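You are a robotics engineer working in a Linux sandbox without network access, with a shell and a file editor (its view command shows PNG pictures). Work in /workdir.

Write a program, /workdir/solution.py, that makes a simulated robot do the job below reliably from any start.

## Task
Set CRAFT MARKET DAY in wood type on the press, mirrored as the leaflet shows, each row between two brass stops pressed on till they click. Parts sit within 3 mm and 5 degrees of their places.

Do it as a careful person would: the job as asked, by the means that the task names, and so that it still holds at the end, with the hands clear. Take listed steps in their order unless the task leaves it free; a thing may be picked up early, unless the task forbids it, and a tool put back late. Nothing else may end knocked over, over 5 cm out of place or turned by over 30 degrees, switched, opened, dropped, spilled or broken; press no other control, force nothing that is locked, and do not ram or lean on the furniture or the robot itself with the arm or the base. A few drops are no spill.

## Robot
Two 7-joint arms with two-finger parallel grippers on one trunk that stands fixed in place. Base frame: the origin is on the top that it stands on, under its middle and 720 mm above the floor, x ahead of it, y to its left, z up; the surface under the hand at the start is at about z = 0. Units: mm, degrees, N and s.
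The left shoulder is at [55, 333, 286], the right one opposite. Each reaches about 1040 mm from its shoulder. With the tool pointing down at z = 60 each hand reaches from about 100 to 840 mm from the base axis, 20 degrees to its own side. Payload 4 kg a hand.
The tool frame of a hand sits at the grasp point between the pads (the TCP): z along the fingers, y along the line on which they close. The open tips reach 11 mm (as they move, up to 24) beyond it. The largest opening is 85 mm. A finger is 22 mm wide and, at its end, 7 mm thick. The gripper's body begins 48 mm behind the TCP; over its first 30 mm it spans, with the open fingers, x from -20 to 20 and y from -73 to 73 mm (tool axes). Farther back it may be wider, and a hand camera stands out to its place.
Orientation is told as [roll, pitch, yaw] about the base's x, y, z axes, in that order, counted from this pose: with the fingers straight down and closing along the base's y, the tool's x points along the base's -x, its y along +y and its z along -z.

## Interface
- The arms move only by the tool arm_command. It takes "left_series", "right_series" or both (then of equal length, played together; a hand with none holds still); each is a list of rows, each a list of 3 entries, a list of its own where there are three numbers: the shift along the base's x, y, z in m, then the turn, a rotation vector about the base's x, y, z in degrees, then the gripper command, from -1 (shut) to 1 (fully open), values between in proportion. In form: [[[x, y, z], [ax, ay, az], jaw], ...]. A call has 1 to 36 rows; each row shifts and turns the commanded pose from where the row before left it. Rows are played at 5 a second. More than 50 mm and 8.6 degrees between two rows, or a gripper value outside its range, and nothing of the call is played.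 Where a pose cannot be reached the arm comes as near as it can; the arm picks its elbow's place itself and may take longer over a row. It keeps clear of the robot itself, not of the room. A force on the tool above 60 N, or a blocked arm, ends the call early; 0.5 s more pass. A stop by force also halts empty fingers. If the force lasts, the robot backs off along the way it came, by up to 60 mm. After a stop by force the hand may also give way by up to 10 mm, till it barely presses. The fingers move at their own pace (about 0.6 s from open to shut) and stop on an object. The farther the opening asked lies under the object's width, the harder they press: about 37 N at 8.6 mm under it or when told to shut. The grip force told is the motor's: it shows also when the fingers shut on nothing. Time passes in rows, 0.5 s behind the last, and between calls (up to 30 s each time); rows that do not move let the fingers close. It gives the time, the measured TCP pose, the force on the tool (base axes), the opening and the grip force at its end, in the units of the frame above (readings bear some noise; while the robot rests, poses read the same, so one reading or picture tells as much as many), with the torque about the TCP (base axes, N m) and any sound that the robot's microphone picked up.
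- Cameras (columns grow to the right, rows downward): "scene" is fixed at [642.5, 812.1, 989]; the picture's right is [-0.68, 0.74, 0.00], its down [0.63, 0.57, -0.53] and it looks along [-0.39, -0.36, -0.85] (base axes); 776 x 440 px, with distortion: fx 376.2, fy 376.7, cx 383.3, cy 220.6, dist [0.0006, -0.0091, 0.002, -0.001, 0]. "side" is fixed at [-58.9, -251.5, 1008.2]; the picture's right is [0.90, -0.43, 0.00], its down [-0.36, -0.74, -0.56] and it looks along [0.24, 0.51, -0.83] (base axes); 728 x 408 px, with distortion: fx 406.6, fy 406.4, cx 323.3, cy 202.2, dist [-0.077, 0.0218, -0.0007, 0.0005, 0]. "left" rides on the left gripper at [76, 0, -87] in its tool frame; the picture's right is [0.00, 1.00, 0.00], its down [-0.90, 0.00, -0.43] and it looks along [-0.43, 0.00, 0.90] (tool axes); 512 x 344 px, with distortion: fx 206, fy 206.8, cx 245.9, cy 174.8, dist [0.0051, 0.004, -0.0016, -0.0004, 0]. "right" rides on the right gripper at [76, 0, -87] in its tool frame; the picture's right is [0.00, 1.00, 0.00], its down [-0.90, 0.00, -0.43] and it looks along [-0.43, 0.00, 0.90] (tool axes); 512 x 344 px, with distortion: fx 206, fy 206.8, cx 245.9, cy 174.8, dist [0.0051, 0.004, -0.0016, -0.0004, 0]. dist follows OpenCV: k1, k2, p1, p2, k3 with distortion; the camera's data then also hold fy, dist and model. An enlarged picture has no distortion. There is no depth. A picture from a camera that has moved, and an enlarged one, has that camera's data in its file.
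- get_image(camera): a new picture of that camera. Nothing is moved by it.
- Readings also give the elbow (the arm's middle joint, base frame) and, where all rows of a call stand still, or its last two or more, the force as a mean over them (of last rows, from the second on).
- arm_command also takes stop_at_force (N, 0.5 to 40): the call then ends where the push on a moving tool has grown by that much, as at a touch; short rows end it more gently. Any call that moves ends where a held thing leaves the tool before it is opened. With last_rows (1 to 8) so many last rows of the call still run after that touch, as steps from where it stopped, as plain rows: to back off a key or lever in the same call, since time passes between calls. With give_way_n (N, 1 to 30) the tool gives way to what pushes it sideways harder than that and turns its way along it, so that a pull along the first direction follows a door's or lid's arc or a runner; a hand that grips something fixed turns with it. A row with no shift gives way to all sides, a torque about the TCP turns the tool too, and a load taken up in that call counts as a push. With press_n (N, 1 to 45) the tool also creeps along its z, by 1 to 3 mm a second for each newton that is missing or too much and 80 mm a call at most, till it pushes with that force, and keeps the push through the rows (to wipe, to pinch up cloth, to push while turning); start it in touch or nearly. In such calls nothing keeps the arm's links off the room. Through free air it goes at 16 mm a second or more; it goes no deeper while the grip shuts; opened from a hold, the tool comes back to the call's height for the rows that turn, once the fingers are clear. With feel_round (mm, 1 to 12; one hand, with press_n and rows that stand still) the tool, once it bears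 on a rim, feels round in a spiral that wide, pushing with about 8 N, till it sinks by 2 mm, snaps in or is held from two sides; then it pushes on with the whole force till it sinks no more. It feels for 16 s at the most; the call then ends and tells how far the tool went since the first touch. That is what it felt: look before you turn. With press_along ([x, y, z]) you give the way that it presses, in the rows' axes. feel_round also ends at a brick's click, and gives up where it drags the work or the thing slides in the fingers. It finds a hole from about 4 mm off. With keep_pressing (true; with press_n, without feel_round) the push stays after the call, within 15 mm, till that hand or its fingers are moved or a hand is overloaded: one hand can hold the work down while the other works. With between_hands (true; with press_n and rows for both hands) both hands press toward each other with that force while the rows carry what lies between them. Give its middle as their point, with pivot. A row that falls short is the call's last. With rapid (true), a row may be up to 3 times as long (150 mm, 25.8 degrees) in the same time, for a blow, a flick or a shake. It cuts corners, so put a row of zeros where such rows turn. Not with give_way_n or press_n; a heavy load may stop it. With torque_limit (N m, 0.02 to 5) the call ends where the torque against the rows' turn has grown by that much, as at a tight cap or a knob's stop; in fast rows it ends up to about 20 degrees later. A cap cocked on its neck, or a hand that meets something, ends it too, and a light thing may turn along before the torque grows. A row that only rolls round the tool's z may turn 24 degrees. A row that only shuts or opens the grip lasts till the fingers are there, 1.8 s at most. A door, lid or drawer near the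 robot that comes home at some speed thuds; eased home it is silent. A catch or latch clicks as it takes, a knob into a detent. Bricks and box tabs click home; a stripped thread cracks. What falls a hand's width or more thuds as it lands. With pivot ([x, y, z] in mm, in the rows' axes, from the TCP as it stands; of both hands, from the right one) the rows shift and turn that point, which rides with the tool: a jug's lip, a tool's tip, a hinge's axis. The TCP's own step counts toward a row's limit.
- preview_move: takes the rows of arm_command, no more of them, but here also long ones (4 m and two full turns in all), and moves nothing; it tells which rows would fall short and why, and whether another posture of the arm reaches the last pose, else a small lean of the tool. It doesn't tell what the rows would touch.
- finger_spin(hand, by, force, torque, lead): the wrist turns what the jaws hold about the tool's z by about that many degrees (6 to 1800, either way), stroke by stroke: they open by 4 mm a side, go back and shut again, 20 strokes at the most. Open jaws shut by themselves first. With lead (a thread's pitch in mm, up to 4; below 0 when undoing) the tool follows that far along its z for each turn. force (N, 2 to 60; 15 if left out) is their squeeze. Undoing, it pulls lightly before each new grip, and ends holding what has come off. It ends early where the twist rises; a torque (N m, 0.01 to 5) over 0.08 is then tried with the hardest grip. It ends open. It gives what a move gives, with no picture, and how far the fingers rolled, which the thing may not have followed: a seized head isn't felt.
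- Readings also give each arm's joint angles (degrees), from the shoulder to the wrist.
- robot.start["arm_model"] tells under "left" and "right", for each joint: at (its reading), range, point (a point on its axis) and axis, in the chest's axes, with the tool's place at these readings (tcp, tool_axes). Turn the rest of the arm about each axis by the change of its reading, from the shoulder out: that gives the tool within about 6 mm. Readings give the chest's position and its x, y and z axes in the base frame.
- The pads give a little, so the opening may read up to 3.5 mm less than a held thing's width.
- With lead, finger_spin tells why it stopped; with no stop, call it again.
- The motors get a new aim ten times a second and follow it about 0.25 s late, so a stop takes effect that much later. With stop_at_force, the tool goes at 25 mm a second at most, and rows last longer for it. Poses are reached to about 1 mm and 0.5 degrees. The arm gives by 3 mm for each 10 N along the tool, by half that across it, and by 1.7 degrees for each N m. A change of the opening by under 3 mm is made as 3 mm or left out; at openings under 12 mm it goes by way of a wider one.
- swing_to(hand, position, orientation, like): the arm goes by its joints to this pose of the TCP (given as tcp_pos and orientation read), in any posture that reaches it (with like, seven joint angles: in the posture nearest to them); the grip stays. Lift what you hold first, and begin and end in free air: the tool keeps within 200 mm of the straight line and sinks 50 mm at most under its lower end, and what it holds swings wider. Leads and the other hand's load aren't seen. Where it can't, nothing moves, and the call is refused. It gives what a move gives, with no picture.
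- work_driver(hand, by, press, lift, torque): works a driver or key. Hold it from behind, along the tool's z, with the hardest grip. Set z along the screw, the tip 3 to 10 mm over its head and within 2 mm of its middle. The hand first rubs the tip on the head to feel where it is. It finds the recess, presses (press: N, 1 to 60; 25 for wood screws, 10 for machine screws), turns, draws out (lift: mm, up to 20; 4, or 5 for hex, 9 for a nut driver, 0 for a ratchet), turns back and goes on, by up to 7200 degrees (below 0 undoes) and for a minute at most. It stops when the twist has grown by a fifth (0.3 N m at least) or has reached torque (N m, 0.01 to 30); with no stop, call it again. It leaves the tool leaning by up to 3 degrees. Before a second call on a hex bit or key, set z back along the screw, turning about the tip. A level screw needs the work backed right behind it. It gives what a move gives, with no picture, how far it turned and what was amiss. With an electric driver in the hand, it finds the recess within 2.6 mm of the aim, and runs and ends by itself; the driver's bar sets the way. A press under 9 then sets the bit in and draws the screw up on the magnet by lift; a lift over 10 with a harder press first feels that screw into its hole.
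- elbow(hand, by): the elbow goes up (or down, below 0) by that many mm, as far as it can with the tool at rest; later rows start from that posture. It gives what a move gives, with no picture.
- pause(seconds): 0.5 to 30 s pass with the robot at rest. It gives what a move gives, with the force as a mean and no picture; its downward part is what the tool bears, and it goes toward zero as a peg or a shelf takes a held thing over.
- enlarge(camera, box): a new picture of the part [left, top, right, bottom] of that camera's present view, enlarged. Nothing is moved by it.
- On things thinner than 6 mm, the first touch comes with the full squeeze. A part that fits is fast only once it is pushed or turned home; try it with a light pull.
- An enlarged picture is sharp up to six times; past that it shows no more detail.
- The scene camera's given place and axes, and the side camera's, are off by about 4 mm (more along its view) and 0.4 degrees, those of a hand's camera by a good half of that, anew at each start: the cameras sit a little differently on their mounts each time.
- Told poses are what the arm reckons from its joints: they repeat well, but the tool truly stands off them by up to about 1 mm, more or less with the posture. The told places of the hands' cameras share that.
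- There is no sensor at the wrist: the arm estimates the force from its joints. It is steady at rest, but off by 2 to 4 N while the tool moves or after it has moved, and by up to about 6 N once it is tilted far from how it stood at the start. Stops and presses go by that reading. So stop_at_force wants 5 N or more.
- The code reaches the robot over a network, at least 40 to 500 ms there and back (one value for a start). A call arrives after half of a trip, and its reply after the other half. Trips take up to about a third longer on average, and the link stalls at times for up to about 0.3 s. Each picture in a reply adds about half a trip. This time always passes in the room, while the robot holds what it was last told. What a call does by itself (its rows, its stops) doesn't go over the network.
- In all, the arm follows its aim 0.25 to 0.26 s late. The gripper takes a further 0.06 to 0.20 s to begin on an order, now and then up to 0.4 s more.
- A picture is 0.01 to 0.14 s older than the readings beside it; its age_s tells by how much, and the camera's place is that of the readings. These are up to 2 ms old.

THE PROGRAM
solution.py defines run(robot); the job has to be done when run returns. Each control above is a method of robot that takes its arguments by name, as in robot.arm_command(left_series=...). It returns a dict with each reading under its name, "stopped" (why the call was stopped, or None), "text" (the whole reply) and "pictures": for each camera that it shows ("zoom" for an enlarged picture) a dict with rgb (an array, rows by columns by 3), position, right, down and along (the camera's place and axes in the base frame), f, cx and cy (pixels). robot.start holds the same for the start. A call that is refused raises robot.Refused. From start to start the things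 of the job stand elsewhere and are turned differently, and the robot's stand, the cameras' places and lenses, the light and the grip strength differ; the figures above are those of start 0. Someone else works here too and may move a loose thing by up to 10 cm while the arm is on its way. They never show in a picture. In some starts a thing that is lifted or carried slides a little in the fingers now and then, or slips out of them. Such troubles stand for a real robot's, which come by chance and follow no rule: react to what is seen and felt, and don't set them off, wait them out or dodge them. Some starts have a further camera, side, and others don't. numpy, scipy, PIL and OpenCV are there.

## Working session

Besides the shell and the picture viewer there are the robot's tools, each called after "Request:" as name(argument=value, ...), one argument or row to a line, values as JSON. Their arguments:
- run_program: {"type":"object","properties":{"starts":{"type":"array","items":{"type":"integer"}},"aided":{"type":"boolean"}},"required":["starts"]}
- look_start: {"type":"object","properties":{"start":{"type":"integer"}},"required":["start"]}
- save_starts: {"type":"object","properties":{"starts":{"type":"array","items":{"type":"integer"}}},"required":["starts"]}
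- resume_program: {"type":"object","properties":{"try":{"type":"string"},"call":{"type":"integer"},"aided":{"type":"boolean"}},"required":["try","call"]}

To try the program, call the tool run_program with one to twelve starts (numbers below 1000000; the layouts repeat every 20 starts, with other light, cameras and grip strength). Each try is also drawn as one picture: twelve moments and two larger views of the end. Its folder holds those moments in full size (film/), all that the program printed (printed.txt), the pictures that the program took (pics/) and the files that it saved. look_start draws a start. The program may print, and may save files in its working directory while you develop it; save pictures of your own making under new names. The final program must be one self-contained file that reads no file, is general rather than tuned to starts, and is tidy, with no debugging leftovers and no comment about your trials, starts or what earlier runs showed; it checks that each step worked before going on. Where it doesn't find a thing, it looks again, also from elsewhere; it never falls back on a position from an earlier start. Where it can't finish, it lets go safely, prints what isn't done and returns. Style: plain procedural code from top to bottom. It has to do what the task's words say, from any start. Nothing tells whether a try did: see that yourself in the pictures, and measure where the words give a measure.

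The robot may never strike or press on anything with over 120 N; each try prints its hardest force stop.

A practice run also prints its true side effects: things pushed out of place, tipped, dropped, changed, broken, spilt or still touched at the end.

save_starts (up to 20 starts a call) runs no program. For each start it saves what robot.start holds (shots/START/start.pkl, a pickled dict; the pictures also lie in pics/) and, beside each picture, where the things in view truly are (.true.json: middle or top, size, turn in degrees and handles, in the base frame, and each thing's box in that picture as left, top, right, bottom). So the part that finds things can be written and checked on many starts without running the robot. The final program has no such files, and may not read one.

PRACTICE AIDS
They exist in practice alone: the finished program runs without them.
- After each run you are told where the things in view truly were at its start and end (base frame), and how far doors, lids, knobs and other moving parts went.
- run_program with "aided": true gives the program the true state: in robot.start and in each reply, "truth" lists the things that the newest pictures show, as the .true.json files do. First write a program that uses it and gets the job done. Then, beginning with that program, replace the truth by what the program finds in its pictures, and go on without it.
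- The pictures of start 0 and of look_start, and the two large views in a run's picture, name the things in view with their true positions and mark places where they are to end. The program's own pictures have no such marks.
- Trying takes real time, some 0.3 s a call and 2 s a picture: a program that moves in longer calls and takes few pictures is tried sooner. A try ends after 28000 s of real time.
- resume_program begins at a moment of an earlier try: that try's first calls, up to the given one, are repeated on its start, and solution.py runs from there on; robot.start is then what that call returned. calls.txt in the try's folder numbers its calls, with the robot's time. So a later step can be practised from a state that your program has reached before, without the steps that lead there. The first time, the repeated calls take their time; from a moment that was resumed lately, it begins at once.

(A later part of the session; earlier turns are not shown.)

```bash
cd /workdir && cat src/s6_prep.py src/s7_track.py src/s8_grip.py
```

```text
# ---------------------------------------------------------------- getting to know the scene

def new_job(robot):
    start = robot.start
    job = Record(robot=robot, now=start, press=None, leaflet=None, held=None, clicks=0, upset=False, steps=[],
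                 loose=[], placed=[], views=[], hints=[], scans=[], shunned=[],
                 lens={}, mount={}, balance={}, opening={}, shoulder={}, twist_sign={}, base_sign={}, home={})
    chest = np.eye(4)
    chest[:3] = np.c_[np.transpose(start["chest axes"]), start["chest position"]]
    for hand in HANDS:
        model = start["arm_model"][hand]
        job.shoulder[hand] = apply(chest, (*model["point"][0][:2], model["point"][1][2]))
        job.twist_sign[hand] = np.sign(np.dot(model["axis"][6], model["tool_axes"][2]))
        job.base_sign[hand] = np.sign(model["axis"][0][2])
        job.lens[hand] = picture_from(start["pictures"][hand])
        job.mount[hand], job.balance[hand], job.opening[hand] = np.eye(4), np.ones(3), 85.0
    for name, shot in start["pictures"].items():
        pic = picture_from(shot)
        if name in HANDS:
            pic = cover(pic, [apply(tool_now(job, name), block) for block in gripper_blocks(85)], 4)
        job.views.append(pic)
    return job


def park(job, hand):
    """Takes an empty hand to its waiting place, by the joints if its posture allows no other way."""
    home = job.home[hand]
    arrived = norm(six_of(inv(home) @ tool_now(job, hand))) < 6 or (not is_flipped(job, hand) and travel(job, hand, home))
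    if arrived and not is_flipped(job, hand):
        return
    here, tucked = tool_now(job, hand), home.copy()
    tucked[:3, 3] = *(0.65 * home[:2, 3] + 0.35 * job.shoulder[hand][:2]), 200
    like = [float(posture(job, hand, home[None]).bearing[0] * job.base_sign[hand]), 0, 0, 105, 0, 75, 0]
    for start in [shift(z=max(height - here[2, 3], 0)) @ here for height in (300, 380, 230)] + [tucked]:
        if travel(job, hand, start):
            try:
                job.now = job.robot.swing_to(hand=hand, position=home[:3, 3].tolist(), like=like,
                                             orientation=[0.0, 0.0, float(coords_of(home)[3])])
                return
            except job.robot.Refused:
                continue
    raise Trouble(f"the {hand} hand finds no way to its waiting place")


def reach(job, hand, goal):
    """Takes an empty hand to a tool pose, with the other arm out of the way."""
    park(job, other_hand(hand))
    if not is_flipped(job, hand) and travel(job, hand, goal):
        return True
    park(job, hand)
    return travel(job, hand, goal)


def view(job, hand, target, distance_off, zoom, unlike, slant=0):
    """A picture of a place from above, taken with another yaw than those named; None if out of reach."""
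    tools, cost = viewpoints(job, hand, target, distance_off, slant)
    yaws = np.array([coords_of(tool)[3] for tool in tools])
    cost += 0.2 * abs(wrap(yaws - coords_of(tool_now(job, hand))[3])) / 90
    for yaw in unlike:
        cost += 4 * np.maximum(1 - abs(wrap(yaws - yaw)) / 75, 0)
    for index in np.argsort(cost)[:9:3]:
        if np.isfinite(cost[index]) and reach(job, hand, tools[index]):
            return look(job, hand, target, zoom)
    return None


def solve_mounts(job, sightings):
    """The press's pose and the cameras' true places on the hands, from sightings of the press."""
    def unpack(values):
        mounts = {hand: nudge(values[3 + 6 * k:9 + 6 * k]) for k, hand in enumerate(HANDS)}
        return job.press @ shift(*values[:2]) @ turn(z=values[2]), mounts

    def misfit(values):
        press, mounts = unpack(values)
        errors = [six_of(inv(press) @ told @ mounts[hand] @ seen) / (0.5, 0.5, 0.5, 0.3, 0.3, 0.1)
                  for hand, told, seen in sightings]
        return np.concatenate(errors + [values[3:] / np.tile((1.5, 1.5, 3, 0.3, 0.3, 0.3), 2)])

    job.press, job.mount = unpack(least_squares(misfit, np.zeros(15), loss="soft_l1").x)


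def calibrate(job):
    """Each hand looks at the press from three sides."""
    pics, sightings = [], []
    for hand in HANDS:
        yaws = []
        for _ in range(5):
            pic = view(job, hand, apply(job.press, (0, 0, BAR_TOP)), 250, 1.5, yaws)
            if pic is None:
                break
            yaws.append(coords_of(pic.tool)[3])
            pose, share = fit([pic], job.press, press_edges(), (10, 10, 4, 0.3, 0.3, 3),
                              [(0, 20, 2), (1, 20, 2), (2, 6, 3), (5, 4, 1)])
            if share > 0.5:
                pics.append((hand, pic))
                sightings.append((hand, pic.told, inv(pic.pose) @ pose))
                solve_mounts(job, sightings)
            if sum(h == hand for h, _ in pics) == 3:
                break
    if not pics:
        raise Trouble("the press is not where it seemed to be")
    for k, (hand, pic) in enumerate(pics):
        pic.pose = pic.told @ job.mount[hand]
        pose, _ = fit([pic], job.press, press_edges(), (2, 2, 2, 0.2, 0.2, 0.5))
        sightings[k] = (hand, pic.told, inv(pic.pose) @ pose)
        rgb, seen = plan_view(pic, pose @ shift(z=BED), np.arange(-130, 131, 5), np.array([-50, -36, -22, 22, 36, 50]))
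        grey = np.median(rgb[seen], axis=0)
        job.balance[hand] = job.balance[hand] * (grey.mean() / grey) ** (1 / sum(h == hand for h, _ in pics))
    solve_mounts(job, sightings)


# ---------------------------------------------------------------- keeping track of the parts

SURVEY = ((330, 110), (330, -120), (0, -200), (-340, -120), (-340, 70))
OUTSKIRTS = ((0, 0), (-480, 20), (500, 0), (250, -230), (-250, -230))
NEEDED = [STOP] * 6 + [kind for word, _ in ROWS for kind in word]


def leaflet_block(job, rim=0):
    return apply(job.leaflet @ turn(x=-LEAFLET_LEAN), corners((-220 - rim, 220 + rim), (-rim / 2, 5), (0, 305 + rim)))


def off_the_bench(job):
    """Blocks that hide the bench."""
    blocks = [apply(job.press, corners((-172, 172), (-118, 215), (0, 28))), leaflet_block(job),
              apply(job.press, np.vstack([corners((-169, 169), (140, 205), (0, 99)), corners((-167, 167), (172,), (144,))]))]
    return blocks + [apply(part.pose, hull_of(part.kind)) for part in job.placed + job.loose if lowest(part.kind, part.pose) > 12]


def known_blocks(job):
    """Blocks round all that is known and may look like wood or brass."""
    def post(x, y, radius, top):
        return np.vstack([ring(radius, 0, 12), ring(radius, top, 12)]) + (x, y, 0)

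    blocks = [apply(job.press @ shift(z=BED), post(x, y, 5, PIN_TOP + 2 - BED)) for x, y in PINS]
    blocks += [post(x, y, 50, 200) for x, y, _ in job.shoulder.values()]
    return blocks + [leaflet_block(job, 20)] + [apply(part.pose, hull_of(part.kind)) for part in job.placed + job.loose]


def centre_of(part):
    return (part.pose @ middle_of(part.kind))[:3, 3]


def coincide(a, b):
    return norm(centre_of(a) - centre_of(b)) < 16


def is_stray(part):
    """Whether a loose part lies in any other way than face up on the bench."""
    return lean_of(part.pose) > 7 or lowest(part.kind, part.pose) > 5


def forget(job, part):
    job.loose = [other for other in job.loose if not coincide(other, part)]


def is_gone(pic, part):
    """Whether the picture shows bare bench where the part should be."""
    pixels = project(pic, apply(part.pose, 0.6 * body_of(part.kind) + (0, 0, 4)))[None]
    seen = sample(pic.free, pixels, cv2.BORDER_CONSTANT) > 0
    return np.mean(seen & (greenness(sample(pic.rgb, pixels)) > 0)) > 0.4


def take_in(job, pic):
    """Brings the list of loose parts up to date with a picture; gives the parts that it shows."""
    parts = find_parts(pic, job.press, off_the_bench(job))
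    for part in parts:
        part.range = norm(apply(inv(pic.pose), part.pose[:3, 3])) / part.share ** 2
        if not any(old.kind == part.kind and old.range < part.range and apart(old.pose, part.pose) < 5 for old in job.loose):
            forget(job, part)
            job.loose.append(part)
    for old in list(job.loose):
        if not any(coincide(old, part) for part in parts) and is_gone(pic, old):
            forget(job, old)
            job.hints.insert(0, centre_of(old))
    job.hints = [spot for spot in odd_spots(pic, known_blocks(job)) + job.hints
                 if all(distance(part_solid(part), spot) > 12 for part in job.loose)]
    return parts


def missing(job):
    kinds = list(NEEDED)
    for part in job.placed + job.loose:
        if part.kind in kinds:
            kinds.remove(part.kind)
    return kinds


def scan(job, target, distance_off, zoom=1.3, slant=0):
    """Looks at a place from a side from which it has not been scanned lately."""
    unlike = [yaw for place, yaw in job.scans if norm(place - target) < 90][-3:]
    costs = {hand: viewpoints(job, hand, target, distance_off, slant)[1].min()
             + norm(target - job.shoulder[hand]) / 400 for hand in HANDS}
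    for hand in sorted(HANDS, key=costs.get):
        pic = view(job, hand, target, distance_off, zoom, unlike, slant)
        if pic is not None:
            job.scans.append((target, coords_of(pic.tool)[3]))
            job.views.append(pic)
            take_in(job, pic)
            return pic
    return None


def examine(job, spot):
    """Looks closely from three sides at something that may be a missing part."""
    kinds, pics = missing(job), []
    while kinds and missing(job) == kinds and len(pics) < 3:
        pics.append(scan(job, spot, 190, 2.2, 35 if pics else 0))
    pics = [pic for pic in pics if pic is not None]
    if len(pics) > 1 and missing(job) == kinds:
        part = match_anyhow(pics, known_blocks(job), kinds, spot)
        if part and not any(coincide(part, other) for other in job.loose + job.placed):
            job.loose.append(part)


def search(job, kinds, tries):
    """Scans the likely places, then the whole bench, till no part of these kinds is missing."""
    everywhere, visited = itertools.cycle(OUTSKIRTS + SURVEY), []
    for attempt in range(tries):
        if not set(kinds) & set(missing(job)):
            break
        hints = [spot for spot in job.hints if all(norm(spot - place) > 45 for place in visited)]
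        if not hints or attempt % 4 == 3:
            scan(job, apply(job.press, (*next(everywhere), 20)), 320)
            continue
        target = np.r_[hints[0][:2], 20]
        job.hints = [spot for spot in job.hints if norm(spot - target) > 45]
        scan(job, target, 260)
        for spot in [spot for spot in job.hints if norm(spot - target) < 45][:1]:
            examine(job, spot)
        visited.append(target)


def survey(job):
    for x, y in SURVEY:
        scan(job, apply(job.press, (x, y, 20)), 320)
    job.leaflet, _ = find_leaflet(job.views, job.press)
    search(job, NEEDED, 6)


def doubt(job, part):
    """Takes a part that is not as it seemed off the list and looks for it anew."""
    forget(job, part)
    job.hints.insert(0, centre_of(part))
    search(job, [part.kind], 8)
    return False


# ---------------------------------------------------------------- choosing a grip

CARRY_HEIGHT, JAW_ROOM = 61.0, 7.5


def span_of(kind, crosswise=False):
    return WIDTH[kind] if crosswise or kind == STOP else LENGTH


@functools.lru_cache(maxsize=None)
def grips_for(kind, crosswise=False):
    """Ways to hold a part: tool poses in its frame, and how poorly each one holds."""
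    pad = corners(np.linspace(-11, 11, 12), (0,), tip_of(span_of(kind, crosswise)) - np.linspace(0, 30, 16))
    if kind == STOP:
        top, yaws, asides, floors = STOP_HEIGHT, (0,), (0, -4, 4), (3, 6)
    else:
        room = span_of(kind, not crosswise) / 2 - 7
        top, yaws, floors = SHOULDER, (90, 270) if crosswise else (0, 180), (4, 9)
        asides = [aside for aside in (0, -6, 6, -12, 12) if abs(aside) <= room]
    tools, costs = [], []
    for yaw, tilt, aside, floor in itertools.product(yaws, (-20, -10, 0, 10, 20, 30, 40, 45, 50), asides, floors):
        tool = turn(y=tilt) @ DOWN
        points = apply(tool, pad)
        up = floor - points[:, 2].min()
        tools.append(turn(z=yaw) @ shift(aside - points[points[:, 2] + up <= top, 0].mean(), 0, up) @ tool)
        costs.append(0.6 * ((tilt - 3) / 30) ** 2 + 0.6 * (aside / 8) ** 2 + 0.9 * (floor > floors[0]))
    return np.array(tools), np.array(costs)


def lookalikes(kind, pose):
    """All the poses that a part in this pose may as well be said to have."""
    return np.array([pose @ turn(z=yaw) for yaw in (range(0, 360, 15) if kind == STOP else (0,))])


def raised(kind, pose):
    """A part's pose at the height at which it is carried."""
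    return shift(z=max(CARRY_HEIGHT - lowest(kind, pose), 30)) @ pose


def grip_strain(job, hand, kind, pose, tools, span, without):
    """For each tool pose at a part: the strain of having the open hand there and above."""
    lift = (raised(kind, pose) - pose)[2, 3]
    cost = strain(job, hand, tools, hand_shape(round(span + JAW_ROOM)), obstacles(job, hand, without, parked=True),
                  (0, lift / 2, lift))
    if without is not None:
        cost += 2 * (sight_gap(job, tools[:, :3, 3], (tools @ CAMERA)[:, :3, 3] + (0, 0, lift)) < 15)
    for shunned_hand, tool in job.shunned:
        if shunned_hand == hand:
            unlike = norm(tools[:, :3, 3] - tool[:3, 3], axis=1) / 15 + norm(tools[:, :3, :3] - tool[:3, :3], axis=(1, 2)) * 4
            cost += 6 * np.exp(-unlike)
    return cost


def holds(job, hand, kind, pose, part=None, crosswise=False):
    """For each grip: the best of the poses that a part lying here may be said to have, and the cost."""
    (grips, poorness), span, poses = grips_for(kind, crosswise), span_of(kind, crosswise), lookalikes(kind, pose)
    costs = grip_strain(job, hand, kind, pose, (poses[:, None] @ grips).reshape(-1, 4, 4), span, part).reshape(len(poses), -1)
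    return [Record(hand=hand, kind=kind, part=part, span=span, grip=grip, pose=poses[costs[:, k].argmin()], rest=np.eye(4),
                   strain=costs[:, k].min(), cost=costs[:, k].min() + poorness[k] + crosswise / 2)
            for k, grip in enumerate(grips)]


def turning_holds(job, hand, part, crosswise):
    """Holds about a stray part's middle with which the hand can lay it on its foot, or else on a side."""
    kind, span = part.kind, span_of(part.kind, crosswise)
    depths = (4, 2, 0, -2) if kind == STOP else (7, 4, 1, -2)
    choices = list(itertools.product((0,) if kind == STOP else (0, 180), range(0, 360, 5), range(len(depths))))
    grips = np.array([middle_of(kind) @ turn(z=90 * crosswise + side) @ turn(y=angle) @ DOWN @ shift(z=depths[k] - tip_of(span))
                      for side, angle, k in choices])
    poses = lookalikes(kind, part.pose)
    tools = poses[:, None] @ grips
    costs = 3 * (1 + tools[..., 2, 2]) + 6 * tools[..., 2, 1] ** 2 + [0.4 * k for _, _, k in choices]
    fair = (tools[..., 2, 2] < -0.55) & (abs(tools[..., 2, 1]) < 0.65)
    costs[fair] += grip_strain(job, hand, kind, part.pose, tools[fair], span, part)
    costs[~fair] = np.inf
    found = []
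    for angle in (0, 90, -90):
        rest = shift(z=3) @ resting(kind, turn(x=angle) if crosswise else turn(y=angle))
        ends = rest @ grips
        tips = ends[:, 2, 3] + tip_of(span) * ends[:, 2, 2] - 11 * abs(ends[:, 2, 0])
        clear = (ends[:, 2, 2] < -0.55) & (tips > 2)
        total = np.where(clear, costs.min(0) + 3 * (1 + ends[:, 2, 2]) + 6 * (angle != 0), np.inf)
        found += [Record(hand=hand, kind=kind, part=part, span=span, grip=grips[k], pose=poses[costs[:, k].argmin()], rest=rest,
                         cost=total[k]) for k in np.argsort(total)[:6:2]]
    return found


def plan_of(hold, end, cost, final):
    return Record(hand=hold.hand, kind=hold.kind, part=hold.part, span=hold.span, grip=hold.grip, rest=hold.rest,
                  start=hold.pose, end=end, cost=cost, final=final, in_hand=inv(hold.grip))


def cheapest(options, count):
    return sorted((option for option in options if np.isfinite(option.cost)), key=lambda option: option.cost)[:count]


def free_spots(job):
    """Level poses where the bench has been seen bare and nothing lies."""
    spots = apply(job.press, corners(np.arange(-520, 521, 40), np.arange(-280, 201, 40), (0,)))
    discs = spots[:, None] + np.vstack([ring(45, 0, 16), ring(22, 0, 8)])
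    bare = np.any([((greenness(sample(pic.rgb, project(pic, discs))) > 0)
                    & (sample(pic.free, project(pic, discs), cv2.BORDER_CONSTANT) > 0)).all(1) for pic in job.views], axis=0)
    things = fixtures(job)[1:] + [part_solid(part) for part in job.loose]
    room = np.min([distance(thing, spots + (0, 0, 12)) for thing in things], axis=0)
    if not np.any(bare & (room > 52)):
        raise Trouble("there is no room on the bench")
    return [shift(*spot) @ turn(z=yaw_of(job.press)) for spot in spots[bare & (room > 52)]]


def strain_on_bench(job, hold, spots):
    """The part's poses at each spot and each of twelve yaws, and the strain of the hold there."""
    poses = np.array([spot @ turn(z=yaw) @ hold.rest for spot in spots for yaw in range(0, 360, 30)])
    return poses, grip_strain(job, hold.hand, hold.kind, poses[0], poses @ hold.grip, hold.span, hold.part)


def relay_plans(job, picks, puts=()):
    """Plans that lay a part down on the bench, where it can then be gripped with one of the holds in puts."""
    spots = free_spots(job)
    onward = np.min([strain_on_bench(job, put, spots)[1] + put.cost for put in puts], axis=0) if puts else 0
    if puts and puts[0].kind == STOP:
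        onward = np.repeat(onward.reshape(-1, 12).min(1), 12)
    plans = []
    for pick in picks:
        poses, costs = strain_on_bench(job, pick, spots)
        heading = headings(pick.pose @ pick.grip)
        costs += onward + pick.cost + 1.5
        costs += [apart(pose, pick.pose) / 500 + apart(pose, job.press) / 800 + abs(wrap(yaw - heading)) / 400
                  for pose, yaw in zip(poses, headings(poses @ pick.grip))]
        plans.append(plan_of(pick, poses[costs.argmin()], costs.min(), False))
    return plans


def rescue_plan(job, part):
    """The best way to bring a stray part onto the bench or to turn it toward face up; None if there is none."""
    picks = [hold for hand in HANDS for crosswise in {False, part.kind != STOP}
             for hold in turning_holds(job, hand, part, crosswise)]
    plans = cheapest(relay_plans(job, cheapest(picks, 10)), 1)
    return plans[0] if plans else None


def choose_plan(job, kind, goal):
    """The best way to bring a loose part of this kind to its goal, or nearer to it; None if there is none."""
    parts = [part for part in job.loose if part.kind == kind]
    plans, picks, puts = [], [], []
    for hand in HANDS:
        ends = holds(job, hand, kind, goal)
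        puts += cheapest(ends, 3)
        for part in parts:
            starts = holds(job, hand, kind, part.pose, part)
            picks += cheapest(starts, 2)
            plans += [plan_of(start, end.pose, start.cost + end.strain + apart(part.pose, goal) / 2000, True)
                      for start, end in zip(starts, ends)]
    plans = cheapest(plans, 1)
    if puts and (not plans or plans[0].cost > cheapest(puts, 1)[0].cost + 2.5):
        if kind != STOP:
            for hand, part in itertools.product(HANDS, parts):
                picks += cheapest(holds(job, hand, kind, part.pose, part, crosswise=True), 2)
        plans = cheapest(plans + relay_plans(job, cheapest(picks, 8), puts), 1)
    return plans[0] if plans else None
```

```bash
cd /workdir && cat src/s9_hand.py src/sa_main.py
```

```text
# ---------------------------------------------------------------- handling a part

def settle(job, hand, goal):
    """Moves to a tool pose nearby and makes up for what the arm falls short."""
    for _ in range(2):
        if norm(six_of(inv(goal) @ tool_now(job, hand))) > 0.5:
            move(job, hand, goal)


def push(job, hand, force, seconds, **options):
    rows = rows_through(job, hand, [np.eye(4)] * round(5 * seconds + 1))
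    return play(job, hand, rows, press_n=force, press_along=[0, 0, -1], **options)


def height_over(job, hand, tool):
    return tool_now(job, hand)[2, 3] - tool[2, 3]


def is_holding(job, plan):
    return opening_now(job, plan.hand) > 8


def shun(job, plan, pose):
    """Notes that the planned grip did not work at this pose of the part."""
    job.shunned.append((plan.hand, pose @ plan.grip))
    return False


def loaded_shape(plan):
    return hand_shape(round(plan.span)) + (balls(apply(plan.in_hand, hull_of(plan.kind))),)


def can_deliver(job, plan):
    """Whether the arm, now above the part, would get through the rest of the plan."""
    hand, over_end = plan.hand, raised(plan.kind, plan.end) @ plan.grip
    things = obstacles(job, hand, plan.part)
    for climb in (0, 60, 250):
        for way in routes(job, hand, tool_now(job, hand), over_end, loaded_shape(plan), things, climb, twist_now(job, hand)):
            down = way[-1] - (0, 0, over_end[2, 3] - (plan.end @ plan.grip)[2, 3], 0, 0, 0)
            if can_follow(job, hand, np.vstack([way, down])):
                return True
    return False


def see_again(job, pic, part):
    """The pose of a loose part in a picture from close by; None if it is not there."""
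    if sight_gap(job, centre_of(part), pic.pose[:3, 3]) < 10:
        return part.pose
    for other in take_in(job, pic):
        if coincide(other, part):
            spin = yaw_of(inv(other.pose) @ part.pose) if part.kind == STOP else 0
            return other.pose @ turn(z=spin) if other.kind == part.kind else None
    pose, share = fit([pic], part.pose, part_edges(part.kind, flattest=0.6), (1.5, 1.5, 1.5, 2, 2, 2),
                      [(0, 3, 1), (1, 3, 1), (2, 3, 1)])
    if part.kind == STOP:
        pose = right_way_round([pic], pose)
    return pose if share > 0.55 else None


def pick_up(job, plan):
    """Looks at the part from above, grips it and lifts it; False if things are not as planned."""
    hand, kind, part = plan.hand, plan.kind, plan.part
    set_opening(job, hand, plan.span + JAW_ROOM)
    if not reach(job, hand, raised(kind, plan.start) @ plan.grip):
        return shun(job, plan, plan.start)
    if not can_deliver(job, plan):
        return shun(job, plan, plan.end)
    pic = look(job, hand, centre_of(part), 1.5)
    pose = see_again(job, pic, part)
    if pose is None:
        return doubt(job, part)
    start = pose @ inv(part.pose) @ plan.start
    forget(job, part)
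    part = Record(kind=kind, pose=pose, range=0.0)
    job.loose.append(part)
    tool = pic.to_arm @ start @ plan.grip
    if norm(six_of(inv(plan.start) @ start)) > 10:
        return False
    if clearance(job, hand, tool[None], hand_shape(round(plan.span + JAW_ROOM)), obstacles(job, hand, part))[0] < 0:
        return shun(job, plan, plan.start)
    # The fingers come down within the plane of their pads.
    above = shift(*(28 * ((0, 0, 1) - tool[2, 1] * tool[:3, 1]))) @ tool
    move(job, hand, above)
    move(job, hand, tool, 5, stop_at_force=8)
    gripped = norm(six_of(inv(tool) @ tool_now(job, hand))) < 2.5
    if gripped:
        set_opening(job, hand, 0)
        gripped = -4 < opening_now(job, hand) - plan.span < 2.5
    if not gripped:
        set_opening(job, hand, plan.span + JAW_ROOM)
        move(job, hand, shift(z=15) @ above)
        shun(job, plan, plan.start)
        return doubt(job, part)
    plan.in_hand = inv(tool_now(job, hand)) @ pic.to_arm @ start
    plan.in_hand[1, 3] = inv(plan.grip)[1, 3]
    forget(job, part)
    job.held = plan
    move(job, hand, pic.to_arm @ raised(kind, start) @ plan.grip, 20)
    return True


def let_go(job, plan, rise):
    set_opening(job, plan.hand, plan.span + JAW_ROOM)
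    job.held = None
    move(job, plan.hand, shift(z=rise) @ tool_now(job, plan.hand))


def carry(job, plan, pose):
    """Takes the held part to above a pose, low over the bench if there is such a way."""
    for climb in (0, 60, 250):
        goal = raised(plan.kind, pose) @ plan.grip
        if is_holding(job, plan) and travel(job, plan.hand, goal, loaded_shape(plan), climb=climb):
            return is_holding(job, plan)
    return False


def lay_down(job, plan, pose):
    """Lays the held part on the bench; it may have slid in the fingers on the way."""
    hand, tool = plan.hand, pose @ plan.grip
    if not carry(job, plan, pose):
        return False
    move(job, hand, shift(z=30) @ tool)
    move(job, hand, shift(z=-8) @ tool, 3, stop_at_force=6)
    if not is_holding(job, plan):
        return False
    if height_over(job, hand, tool) > 22:
        move(job, hand, raised(plan.kind, pose) @ plan.grip)
        return False
    let_go(job, plan, 45)
    job.loose.append(Record(kind=plan.kind, pose=shift(z=-lowest(plan.kind, pose)) @ pose, range=np.inf))
    return True


def free_hand(job):
    """Lays down what a hand still holds; tells whether there was nothing to lose or that worked."""
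    plan = job.held
    if plan is None:
        return True
    hand, here = plan.hand, tool_now(job, plan.hand) @ inv(plan.grip)
    if is_holding(job, plan):
        move(job, hand, shift(z=max(CARRY_HEIGHT - lowest(plan.kind, here), 0)) @ tool_now(job, hand))
        poses, costs = strain_on_bench(job, plan, free_spots(job))
        costs += [apart(pose, here) / 200 for pose in poses]
        costs += abs(wrap(headings(poses @ plan.grip) - headings(tool_now(job, hand)))) / 200
        for index in np.argsort(costs)[:60:10]:
            if is_holding(job, plan) and lay_down(job, plan, poses[index]):
                return True
    if is_holding(job, plan):
        move(job, hand, shift(z=-lowest(plan.kind, tool_now(job, hand) @ inv(plan.grip))) @ tool_now(job, hand), 3, stop_at_force=6)
    job.hints.insert(0, tool_now(job, hand)[:3, 3])
    let_go(job, plan, 40)
    return False


# ---------------------------------------------------------------- setting a part on the press

def find_press_again(job, pic, part, press, spread):
    """The press as a picture shows it round a part, which counts for more than what the arm reckons."""
    edges = press_edges([(other.kind, inv(job.press) @ other.pose) for other in job.placed if other is not part])
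    return fit([cover(pic, [apply(part.pose, body_of(part.kind))], 3)], press, edges, spread * np.repeat((1, 0.2), 3))


def find_held(pic, kind, expected):
    """The pose of the held part, which may have slid and swung between the pads, and its share of edges."""
    spread = (1.5, 1.5, 1, 1, 1, 0.01) if kind == STOP else (2, 1, 2, 0.5, 3, 0.5)
    search = [(0, 6, 1), (1, 2, 1), (2, 4, 1)] + ([] if kind == STOP else [(4, 8, 2)])
    best, most = fit([pic], expected, part_edges(kind, EITHER), spread, search)
    if most < 0.75:
        for x, z, angle in itertools.product((0, -6, 6), (0, -7) if kind == STOP else (0, -7, -14), (0, -18, 18)):
            guess = expected @ shift(x, 0, z) @ middle_of(kind) @ turn(y=angle) @ inv(middle_of(kind))
            pose, share = fit([pic], guess, part_edges(kind, EITHER), spread, search)
            if share > most + 0.1:
                best, most = pose, share
    return best, most


def sight(job, plan):
    """Finds the held part and the press from one place; gives the part's goal in the arm's reckoning, or None."""
    hand, kind = plan.hand, plan.kind
    wide, close = look(job, hand), look(job, hand, (plan.end + tool_now(job, hand) @ plan.in_hand)[:3, 3] / 2, 2.2)
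    pose, share = find_held(close, kind, close.tool @ plan.in_hand)
    press, press_share = find_press_again(job, wide, Record(kind=kind, pose=pose), job.press, 1.5)
    if share < 0.55 or press_share < 0.45:
        return None
    press, _ = find_press_again(job, close, Record(kind=kind, pose=pose), press, 0.4)
    plan.in_hand = inv(close.tool) @ pose
    place = close.to_arm @ press @ inv(job.press) @ plan.end
    # The arm knows the height better than a camera that looks from above.
    place[2, 3] = plan.end[2, 3]
    return place


def leeway(job, plan):
    """The sideways shift with which a part comes down clear of its neighbour in the row."""
    side = np.sign((inv(job.press) @ plan.end)[0, 3]) if plan.kind == STOP else -1
    lag = max((-(inv(part.goal) @ part.pose)[0, 3] for part in job.placed if apart(part.goal, plan.end) < 50), default=0)
    return shift(*(side * np.clip(2 + lag, 2.5, 6) * job.press[:3, 0]))


def seat_letter(job, plan, tool):
    """Lowers the letter onto the bar beside its place and slides it up to its neighbour."""
    hand, beside = plan.hand, leeway(job, plan) @ tool
    move(job, hand, shift(z=max(height_over(job, hand, tool) - 8, 30)) @ beside)
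    move(job, hand, shift(z=7) @ beside, 5, stop_at_force=8)
    if height_over(job, hand, tool) > 10 or not is_holding(job, plan):
        return False
    settle(job, hand, shift(z=7) @ beside)
    move(job, hand, shift(z=-3.5) @ beside, 1.5, stop_at_force=5)
    if height_over(job, hand, tool) > 1.6 and is_holding(job, plan):
        # The letter may stand on top of the bar: feel across it for the groove.
        across = [shift(*(1.5 * math.sin(angle) * job.press[:3, 1])) for angle in np.linspace(0, 2 * np.pi, 17)]
        play(job, hand, rows_through(job, hand, across), press_n=6, press_along=[0, 0, -1])
    if height_over(job, hand, tool) > 2.6 or not is_holding(job, plan):
        return False
    home = shift(z=height_over(job, hand, tool) + 0.3) @ shift(*(0.4 * job.press[:3, 0])) @ tool
    move(job, hand, home, 1, stop_at_force=8)
    return True


def seat_stop(job, plan, tool):
    """Lowers the stop beside the end of its row, brings it over its pin and slips it on."""
    hand, beside = plan.hand, leeway(job, plan) @ tool
    move(job, hand, shift(z=max(height_over(job, hand, tool) - 8, 26)) @ beside)
    move(job, hand, shift(z=11.5) @ beside, 4, stop_at_force=8)
    if height_over(job, hand, tool) > 13.5 or not is_holding(job, plan):
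        return False
    settle(job, hand, shift(z=11.5) @ tool)
    push(job, hand, 9, 1.8)
    if height_over(job, hand, tool) > 4.5 and is_holding(job, plan):
        push(job, hand, 10, 1, feel_round=3)
    return height_over(job, hand, tool) < 4.5 and is_holding(job, plan)


def deliver(job, plan):
    """Carries the held part to its goal, seats it and lets go; gives its place in the arm's reckoning, or None."""
    hand, seat = plan.hand, seat_stop if plan.kind == STOP else seat_letter
    if carry(job, plan, plan.end):
        over = tool_now(job, hand)
        for aside in (0, 0, 0.7, -0.7):
            place = sight(job, plan)
            if place is not None:
                tool = place @ shift(y=aside) @ inv(plan.in_hand)
                gap = clearance(job, hand, (plan.end @ inv(plan.in_hand))[None], hand_shape(round(plan.span)),
                                obstacles(job, hand))[0]
                if gap < -2 or not can_follow(job, hand, straight_to(job, hand, tool)):
                    break
                if seat(job, plan, tool):
                    let_go(job, plan, 36)
                    return place
            if not is_holding(job, plan):
                break
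            move(job, hand, shift(z=-height_over(job, hand, over)) @ tool_now(job, hand))
    if is_holding(job, plan):
        shun(job, plan, plan.end)
    return None


def press_home(job, part, place, first_hand, clicks):
    """Presses on the middle of a stop with shut fingers, in various ways till it clicks; tells whether it did."""
    choices = list(itertools.product((0, -20, 10, 20, 30, 40, 50), (0, -2, 2, -4, 4)))
    tips = np.array([shift(aside) @ turn(y=tilt) @ DOWN @ shift(11 * np.sign(tilt), 0, -tip_of(0)) for tilt, aside in choices])
    top = shift(*place[:2, 3], STOP_SEAT + STOP_HEIGHT + 2) @ turn(z=yaw_of(place))
    tools = (lookalikes(STOP, top)[:, None] @ tips).reshape(-1, 4, 4)
    poorness = np.resize([(tilt / 25) ** 2 + (tilt != 0) + (aside / 2) ** 2 for tilt, aside in choices], len(tools))
    costs = {hand: strain(job, hand, tools, hand_shape(0), obstacles(job, hand, part, parked=True), (-2, 10)) + poorness
             + abs(wrap(headings(tools) - headings(tool_now(job, hand)))) / 90 + 3 * (hand != first_hand) for hand in HANDS}
    for _ in range(6):
        hand = min(HANDS, key=lambda hand: costs[hand].min())
        if job.clicks > clicks or not np.isfinite(costs[hand].min()):
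            break
        tool = tools[costs[hand].argmin()]
        costs[hand] += 4 * np.exp(-abs(wrap(headings(tools) - headings(tool))) / 30)
        set_opening(job, hand, 0)
        if reach(job, hand, shift(z=5) @ tool):
            for force in (25, 35, 45):
                if job.clicks == clicks:
                    push(job, hand, force, 2)
            move(job, hand, shift(z=25) @ tool)
    return job.clicks > clicks


def in_place(job, pic, part):
    """Measures where a set letter lies; False if it is off or can't be made out."""
    if share_in_sight(pic, part) < 0.7 or norm(centre_of(part) - pic.pose[:3, 3]) > 260:
        return False
    press, press_share = find_press_again(job, pic, part, job.press, 1.5)
    goal = press @ inv(job.press) @ part.goal
    pose, share = fit([pic], goal, part_edges(part.kind), (2, 2, 1.5, 2, 1, 2), [(0, 5, 1), (1, 2, 1), (2, 4, 1)])
    if share < 0.5 or press_share < 0.45:
        return False
    off = six_of(inv(goal) @ pose)
    sits = bool(np.all(abs(off) < (4.5, 2, 3.5, 3.5, 5, 3)))
    part.pose = part.goal @ (shift(off[0]) if sits else nudge(off))
    return sits


def first_astray(job, parts, pic=None):
    """Looks over set letters, from several sides where in doubt; gives the first that is not in its place."""
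    for part in parts:
        for distance_off in (170, 200, 180, None):
            if pic is not None and in_place(job, pic, part):
                break
            if distance_off is None:
                return part
            pic = scan(job, centre_of(part), distance_off, 1.5)
    return None


# ---------------------------------------------------------------- the job

def steps_of(job):
    """The leaflet's steps: name, kind and goal of each part."""
    stops = [Record(name=f"the {'right' if x > 0 else 'left'} stop of {word}", kind=STOP, goal=job.press @ shift(x, y, STOP_SEAT))
             for (x, y), (word, _) in zip(PINS, ROWS * 2)]
    letters = []
    for (word, y), (x, _) in zip(ROWS, PINS):
        x -= WIDTH[STOP] / 2 + PLAY
        for kind in word:
            letters.append(Record(name=f"the {kind} of {word}", kind=kind, goal=job.press @ shift(x - WIDTH[kind] / 2, y, BED)))
            x -= WIDTH[kind] + PLAY
    return stops[:3] + letters + stops[3:]


def open_steps(job):
    return [step for step in job.steps if all(step.name != part.name for part in job.placed)]


def set_letters(job):
    return [part for part in job.placed if part.kind != STOP]


def take_back(job, part):
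    """Counts a part that is not in its place as loose again, and with it the letters that follow in its row."""
    for other in list(job.placed):
        x, y, _ = (inv(part.goal) @ other.goal)[:3, 3]
        if other is part or (other.kind != STOP and part.kind != STOP and abs(y) < 20 and x < 0):
            job.placed = [kept for kept in job.placed if kept is not other]
            job.loose.append(Record(kind=other.kind, pose=other.pose, range=np.inf))


def set_part(job, step, plan):
    """Sets the held part and checks that it sits."""
    clicks = job.clicks
    place = deliver(job, plan)
    if place is None:
        job.upset = True
        return
    part = Record(**vars(step), pose=step.goal)
    job.placed.append(part)
    if step.kind == STOP:
        sits = press_home(job, part, place, plan.hand, clicks)
    else:
        sits = first_astray(job, [part], look(job, plan.hand, centre_of(part), 1.2)) is None
    if sits:
        job.shunned = []
        # Before the last stops close the rows, all letters are looked over once more.
        job.upset |= step is job.steps[-4]
    else:
        shun(job, plan, plan.end)
        take_back(job, part)


def work_on(job, step):
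    """One move toward a step: putting a stray part right, laying the part down for a better grip, or setting it."""
    if all(part.kind != step.kind for part in job.loose):
        search(job, [step.kind], 14)
    strays = [part for part in job.loose if is_stray(part)]
    plan = rescue_plan(job, strays[-1]) if strays else choose_plan(job, step.kind, step.goal)
    if plan is None:
        raise Trouble("a part that is needed can't be found or reached")
    if not pick_up(job, plan):
        return
    if plan.final:
        set_part(job, step, plan)
    elif not lay_down(job, plan, plan.end):
        shun(job, plan, plan.end)
    if not free_hand(job):
        job.upset = True
        search(job, [plan.kind], 14)


def get_ready(job):
    job.press, _ = find_press(job.views)
    job.leaflet, _ = find_leaflet(job.views, job.press)
    for hand in HANDS:
        job.home[hand] = home_of(job, hand)
    calibrate(job)
    survey(job)
    job.steps = steps_of(job)


def set_type(job):
    tries = collections.Counter()
    while open_steps(job):
        if job.upset and not any(is_stray(part) for part in job.loose):
            job.upset = False
            part = first_astray(job, set_letters(job))
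            if part:
                take_back(job, part)
        step = open_steps(job)[0]
        tries[step.name] += 1
        if tries[step.name] > 25:
            raise Trouble(f"{step.name} does not go into its place")
        work_on(job, step)
    part = first_astray(job, set_letters(job))
    if part:
        take_back(job, part)
        raise Trouble(f"{part.name} is not seen in its place")


def run(robot):
    job = new_job(robot)
    try:
        get_ready(job)
        set_type(job)
    except (Trouble, robot.Refused) as trouble:
        print("Gave up:", trouble)
        print("Not done:", ", ".join(step.name for step in open_steps(job)) or "the whole job")
    try:
        free_hand(job)
        for hand in HANDS:
            park(job, hand)
    except (Trouble, robot.Refused) as trouble:
        print("The hands could not be taken away:", trouble)
```

```bash
cd /workdir && cat build.sh dev/hooks.py dev/t_drop.py dev/lib.py dev/an2.sh dev/ed.py; ls dev runs
```

```text
#!/bin/bash
cd /workdir; cat src/s*.py "$@" > solution.py; python3 -m py_compile solution.py && wc -l solution.py


import pickle as _pk, time as _tm, traceback as _tb
np.set_printoptions(precision=2,suppress=True,linewidth=200)
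_LOG=open('log.txt','a',buffering=1);_PICS=[];_J=[None];_T0=_tm.time()
def log(*a):
    j=_J[0];print(f"[{j.now['clock'] if j else 0:6.1f} {_tm.time()-_T0:4.0f} p{len(_PICS)}]",*a,file=_LOG)
def _wrap(name,after,before=None):
    f=globals()[name]
    def g(*a,**k):
        if before: before(*a,**k)
        r=f(*a,**k);after(r,*a,**k);return r
    globals()[name]=g
_LAST=[None];_REF=[np.eye(4)];_FITLOG=[False]
def _newjob(r,robot):
    _J[0]=r;e=robot.enlarge
    def enlarge(**k): _LAST[0]=e(**k);return _LAST[0]
    robot.enlarge=enlarge;el=robot.elbow;sw=robot.swing_to
    def elbow(**k):
        h=k['hand'];a=r.now;b=el(**k);log('    elbow',k,a[h+'_elbow'],b[h+'_elbow'],b['stopped']);return b
    def swing_to(**k): log('!swing',k);return sw(**k)
    robot.elbow=elbow;robot.swing_to=swing_to
_wrap('new_job',_newjob)
def _look(r,job,hand,*a,**k):
    shot=dict(_LAST[0]['pictures']['zoom'])
    _PICS.append(dict(shot=shot,hand=hand,mount=job.mount[hand].copy(),balance=job.balance[hand].copy(),opening=opening_now(job,hand),press=job.press.copy(),truth=_LAST[0].get('truth'),leaflet=job.leaflet,
        placed=[(p.kind,p.pose.copy()) for p in job.placed],loose=[(p.kind,p.pose.copy()) for p in job.loose],fits=[]));r.index=len(_PICS)-1
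_wrap('look',_look)
def _pp(job,pose): return coords_of(inv(job.press)@pose).round()
def _play(r,job,hand,rows,**k):
    n=job.now;extra=[l[:150] for l in n['text'].split('\n') if not l.startswith(('left','right','clock','chest','stops so far'))]
    d=(inv(job.press)[:3,:3]@(tool_now(job,hand)-_REF[0])[:3,3])
    if k: log('    play',hand,{a:b for a,b in k.items() if a!='press_along'},d,n[hand+'_ft_force'],n[hand+'_gripper_width'],[e[:60] for e in extra])
    elif not r or extra: log('!   play',hand,_pp(job,tool_now(job,hand)),n[hand+'_ft_force'],n[hand+'_gripper_width'],extra)
_wrap('play',_play)
_wrap('travel',lambda r,job,hand,goal,*a,**k:log('   travel' if r else '!  travel',hand,_pp(job,goal),r,np.round(job.now[hand+'_joint angles']),k.get('climb','')))
def can_follow(job,hand,waypoints):
    reply=job.robot.preview_move(**{hand+"_series":rows_through(job,hand,steps_along(waypoints,400,60))})
    ok="fall short" not in reply["text"]
    if not ok: log('!   preview',hand,waypoints.round().astype(int).tolist(),reply['text'][:200].replace('\n',' '))
    return ok
_fit=fit
def fit(pics,pose,edges_of,*a,**k):
    r=_fit(pics,pose,edges_of,*a,**k);pic=pics[0]
    if _FITLOG[0]:
        if _FITLOG[0] is True: log('    fit',six_of(inv(pose)@r[0]),round(r[1],2))
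        if hasattr(pic,'index'): _PICS[pic.index]['fits'].append((r[0],edges_of(pic,r[0])))
    return r
def _logged(name):
    f=globals()[name]
    def g(*a,**k):
        _FITLOG[0]=True
        try: return f(*a,**k)
        finally: _FITLOG[0]=False
    globals()[name]=g
_logged('sight');_logged('in_place')
_fh=find_held
def find_held(pic,kind,e):
    _FITLOG[0]=False;r=_fh(pic,kind,e);_FITLOG[0]=True;log('    held',six_of(inv(e)@r[0]),round(r[1],2));_PICS[pic.index]['fits'].append((r[0],part_edges(kind)(pic,r[0])));return r
def _state(job):
    st={k:v for k,v in vars(job).items() if k not in('robot','views','lens')};st['now']={k:v for k,v in job.now.items() if k not in('pictures','truth')};return st
def _plan(r,job,kind,goal):
    if r is None: log('!plan None',kind);_pk.dump(_state(job),open('stuck.pkl','wb'));return
    _REF[0]=r.start@r.grip
    log(' plan' if r.final else '!plan relay',kind,r.hand,round(r.cost,2),r.span,coords_of(r.grip).round(),_pp(job,r.start@r.grip),_pp(job,r.end@r.grip))
_wrap('choose_plan',_plan)
_wrap('work_on',lambda *a:None,lambda job,step:log('STEP',step.name))
def _resc(r,job,part):
    log('!stray',part.kind,six_of(inv(job.press)@part.pose).round(),'lean',round(lean_of(part.pose)),'low',round(lowest(part.kind,part.pose),1));_plan(r,job,part.kind,None)
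_wrap('rescue_plan',_resc)
_ANY=[]
def _any(r,pics,known,kinds,spot):
    log('!match_any',kinds,apply(inv(_J[0].press),spot).round(),[p.index for p in pics],r and (r.kind,(r.pose@middle_of(r.kind))[:3,3].round(1),round(lean_of(r.pose)),round(r.share,2)))
    _ANY.append(([p.index for p in pics],known,kinds,spot,r));_pk.dump(_ANY,open('any.pkl','wb'))
    if r:
        for p in pics: _PICS[p.index]['fits'].append((r.pose,part_edges(r.kind)(p,r.pose)))
_wrap('match_anyhow',_any)
_wrap('take_back',lambda r,job,part:log('! take_back',part.name))
_wrap('pick_up',lambda r,job,p:log('  picked' if r else '! picked',r,opening_now(job,p.hand),six_of(p.in_hand@p.grip)))
def _sight(r,job,p):
    if r is None: log('! sight failed')
    else: _REF[0]=r@inv(p.in_hand);d=six_of(p.in_hand@p.grip);log('! slid' if norm(d[:3])>4 or norm(d[3:])>4 else '  sight',six_of(inv(p.end)@r),'in hand',d)
_wrap('sight',_sight)
for _n in('seat_letter','seat_stop','deliver','press_home','lay_down','carry','can_deliver'): _wrap(_n,lambda r,*a,_n=_n,**k:(r is None or r is False or r is np.False_) and log('! '+_n,r))
_wrap('in_place',lambda r,job,pic,part:log('  in_place',part.kind,r,six_of(inv(part.goal)@part.pose)))
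_wrap('scan',lambda r,job,t,*d:log(' scan',apply(inv(job.press),t).round(),r is not None,missing(job),len(job.loose),[apply(inv(job.press),h)[:2].round().tolist() for h in job.hints]))
_wrap('doubt',lambda *a:None,lambda job,p:log('! doubt',p.kind))
_wrap('free_hand',lambda *a:None,lambda job:job.held and log('! free_hand',is_holding(job,job.held),_pp(job,tool_now(job,job.held.hand))))
_wrap('survey',lambda r,job:_pk.dump(_state(job),open('job.pkl','wb')))
_run=run
def run(robot):
    try: _run(robot)
    except Exception: print(_tb.format_exc());log('!',_tb.format_exc())
    log('END');_pk.dump(_PICS,open('pics.pkl','wb'))


import random as _rnd
_carry=carry;_DR=dict(n=0,rng=None)
def carry(job,plan,pose):
    if _DR['rng'] is None: _DR['rng']=_rnd.Random(int(job.robot.start['pictures']['scene']['rgb'].sum()))
    g=_DR['rng'];last=_DR.get('last')
    if plan.final and _DR['n']<_NDROP and g.random()<_PDROP and last!=len(job.placed):
        hand=plan.hand;here=tool_now(job,hand);goal=raised(plan.kind,pose)@plan.grip
        for _ in range(8):
            s=g.choice([g.uniform(0.05,0.5),g.uniform(0.5,1.0)]);t=(goal if s>.5 else here).copy();t[:3,3]=here[:3,3]+s*(goal-here)[:3,3]+(0,0,g.uniform(10,25))
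            u=t@turn(y=g.choice([-1,1])*g.uniform(15,40))
            if np.isfinite(strain(job,hand,np.array([t,u]),loaded_shape(plan),obstacles(job,hand))).all() and travel(job,hand,t,loaded_shape(plan),climb=60):
                move(job,hand,u);_DR['n']+=1;_DR['last']=len(job.placed)
                set_opening(job,hand,plan.span+8);job.now=job.robot.pause(seconds=0.5);set_opening(job,hand,0)
                log('!DROP',plan.kind,_pp(job,tool_now(job,hand)));return False
    return _carry(job,plan,pose)
_NDROP,_PDROP=8,0.55
import sys,pickle,glob,time,json
sys.path.insert(0,'/workdir/dev')
from show import sheet
for f in sorted(glob.glob('/workdir/src/s*.py')): exec(compile(open(f).read(),f,'exec'))
np.set_printoptions(precision=2,suppress=True,linewidth=170)
L=lambda r:pickle.load(open(glob.glob(f'/workdir/runs/{r}*/pics.pkl')[0],'rb'))
CAM0=np.eye(4);CAM0[:3,:3]=np.array([[0,1,0],[-0.9033,0,-0.429],[-0.429,0,0.9033]]).T;CAM0[:3,3]=76,0,-87
def draw(pic,items,k=1,mask=True):
    im=np.clip(pic.rgb,0,255).astype(np.uint8)
    if mask: im[pic.free==0]=im[pic.free==0]//2+np.uint8([60,0,60])
    im=cv2.resize(im,None,fx=k,fy=k,interpolation=cv2.INTER_CUBIC)
    for pose,e,col in items:
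        uv=(project(pic,apply(pose,e[:,:6].reshape(-1,2,3)))+.5)*k-.5
        for a,b in uv:
            if abs(a).max()<9000 and abs(b).max()<9000: cv2.line(im,tuple(np.int32(a*8)),tuple(np.int32(b*8)),col,1,cv2.LINE_AA,3)
    return im
def R(run,start): return pickle.load(open(glob.glob(f'/workdir/runs/{run}_start{start}/pics.pkl')[0],'rb'))
def pic_of(r,mask=True):
    p=picture_from(r['shot'],r['mount'],r['balance']);p.tool=p.told@inv(CAMERA)
    return cover(p,[apply(p.tool,b) for b in gripper_blocks(r['opening'])]) if mask else p
#!/bin/bash
dev/an.sh $1 "$2" ${3:-170} | awk '!/preview|! +play.*\[.stops so far|! carry False|! deliver None|free_hand False|!  travel|! picked False/' | sed 's/ \+/ /g; s/\. / /g; s/\.\]/]/g; s/-0\b/0/g; s/array//g; s/np.float64//g; s/\[ /[/g'
def sub(f,a,b,n=1):
    s=open('/workdir/src/'+f).read();assert s.count(a)>=1,(f,a);open('/workdir/src/'+f,'w').write(s.replace(a,b) if n==0 else s.replace(a,b,n))
def func(f,name,new):
    import re
    s=open('/workdir/src/'+f).read();m=re.search(r'^def '+name+r'\(.*?(?=^(?:def |@|# ---|[A-Z_]+ = )|\Z)',s,re.S|re.M);assert m,(f,name)
    open('/workdir/src/'+f,'w').write(s[:m.start()]+(new.strip('\n')+'\n\n\n' if new else '')+s[m.end():])
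dev:
a.png
an.sh
an2.sh
b.png
ba18.pkl
cal.pkl
col.pkl
col.py
col2.py
crop.py
e1.py
e2.py
e3.py
e4.py
e5.py
ed.py
f1.py
f10.py
f2.py
f3.py
f4.py
f5.py
f6.py
f7.py
f8.py
f9.py
flip.py
g1.py
g2.py
g3.py
g4.py
g5.py
g6.py
h1.py
h2.py
h3.py
h4.py
h5.py
hole.pkl
hole.py
hole2.py
hooks.py
ip.pkl
ip.py
ip2.py
kin.py
lay.pkl
lay.py
lib.py
m1.py
m2.py
m3.py
m4.py
m_left.png
m_right.png
m_scene.png
m_side.png
mast.py
mont.py
mot.py
press0.pkl
r18.png
r5.png
seat.py
show.py
sim.py
t1.py
t16.py
t17.py
t2.py
t3.py
t4.py
t5.py
t6.py
t7.py
t8.py
t_drop.py
t_swing.py
v1.py
v2.py
vis.py
x1.py
x2.py
x3.py
x4.py
x5.py
y21.png
y22.png

runs:
002_start1
003_start1
004_start5
005_start5
006_start18
007_start18
008_start18
009_start5
010_start18
010_start5
011_start18
011_start5
012_start20
012_start21
012_start26
012_start29
012_start33
012_start36
013_start0
013_start1
013_start16
013_start18
013_start2
013_start3
013_start4
013_start5
013_start6
013_start7
014_start0
015_start0
015_start22
016_start0
016_start22
016_start6
017_start0
017_start22
017_start4
017_start5
017_start6
018_start41
018_start42
018_start43
018_start44
018_start45
018_start47
018_start48
018_start49
018_start52
018_start53
019_start2
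020_start2
021_start16
022_start50
022_start51
022_start54
022_start55
022_start56
022_start57
022_start58
022_start59
023_start0
023_start1
023_start4
023_start6
```

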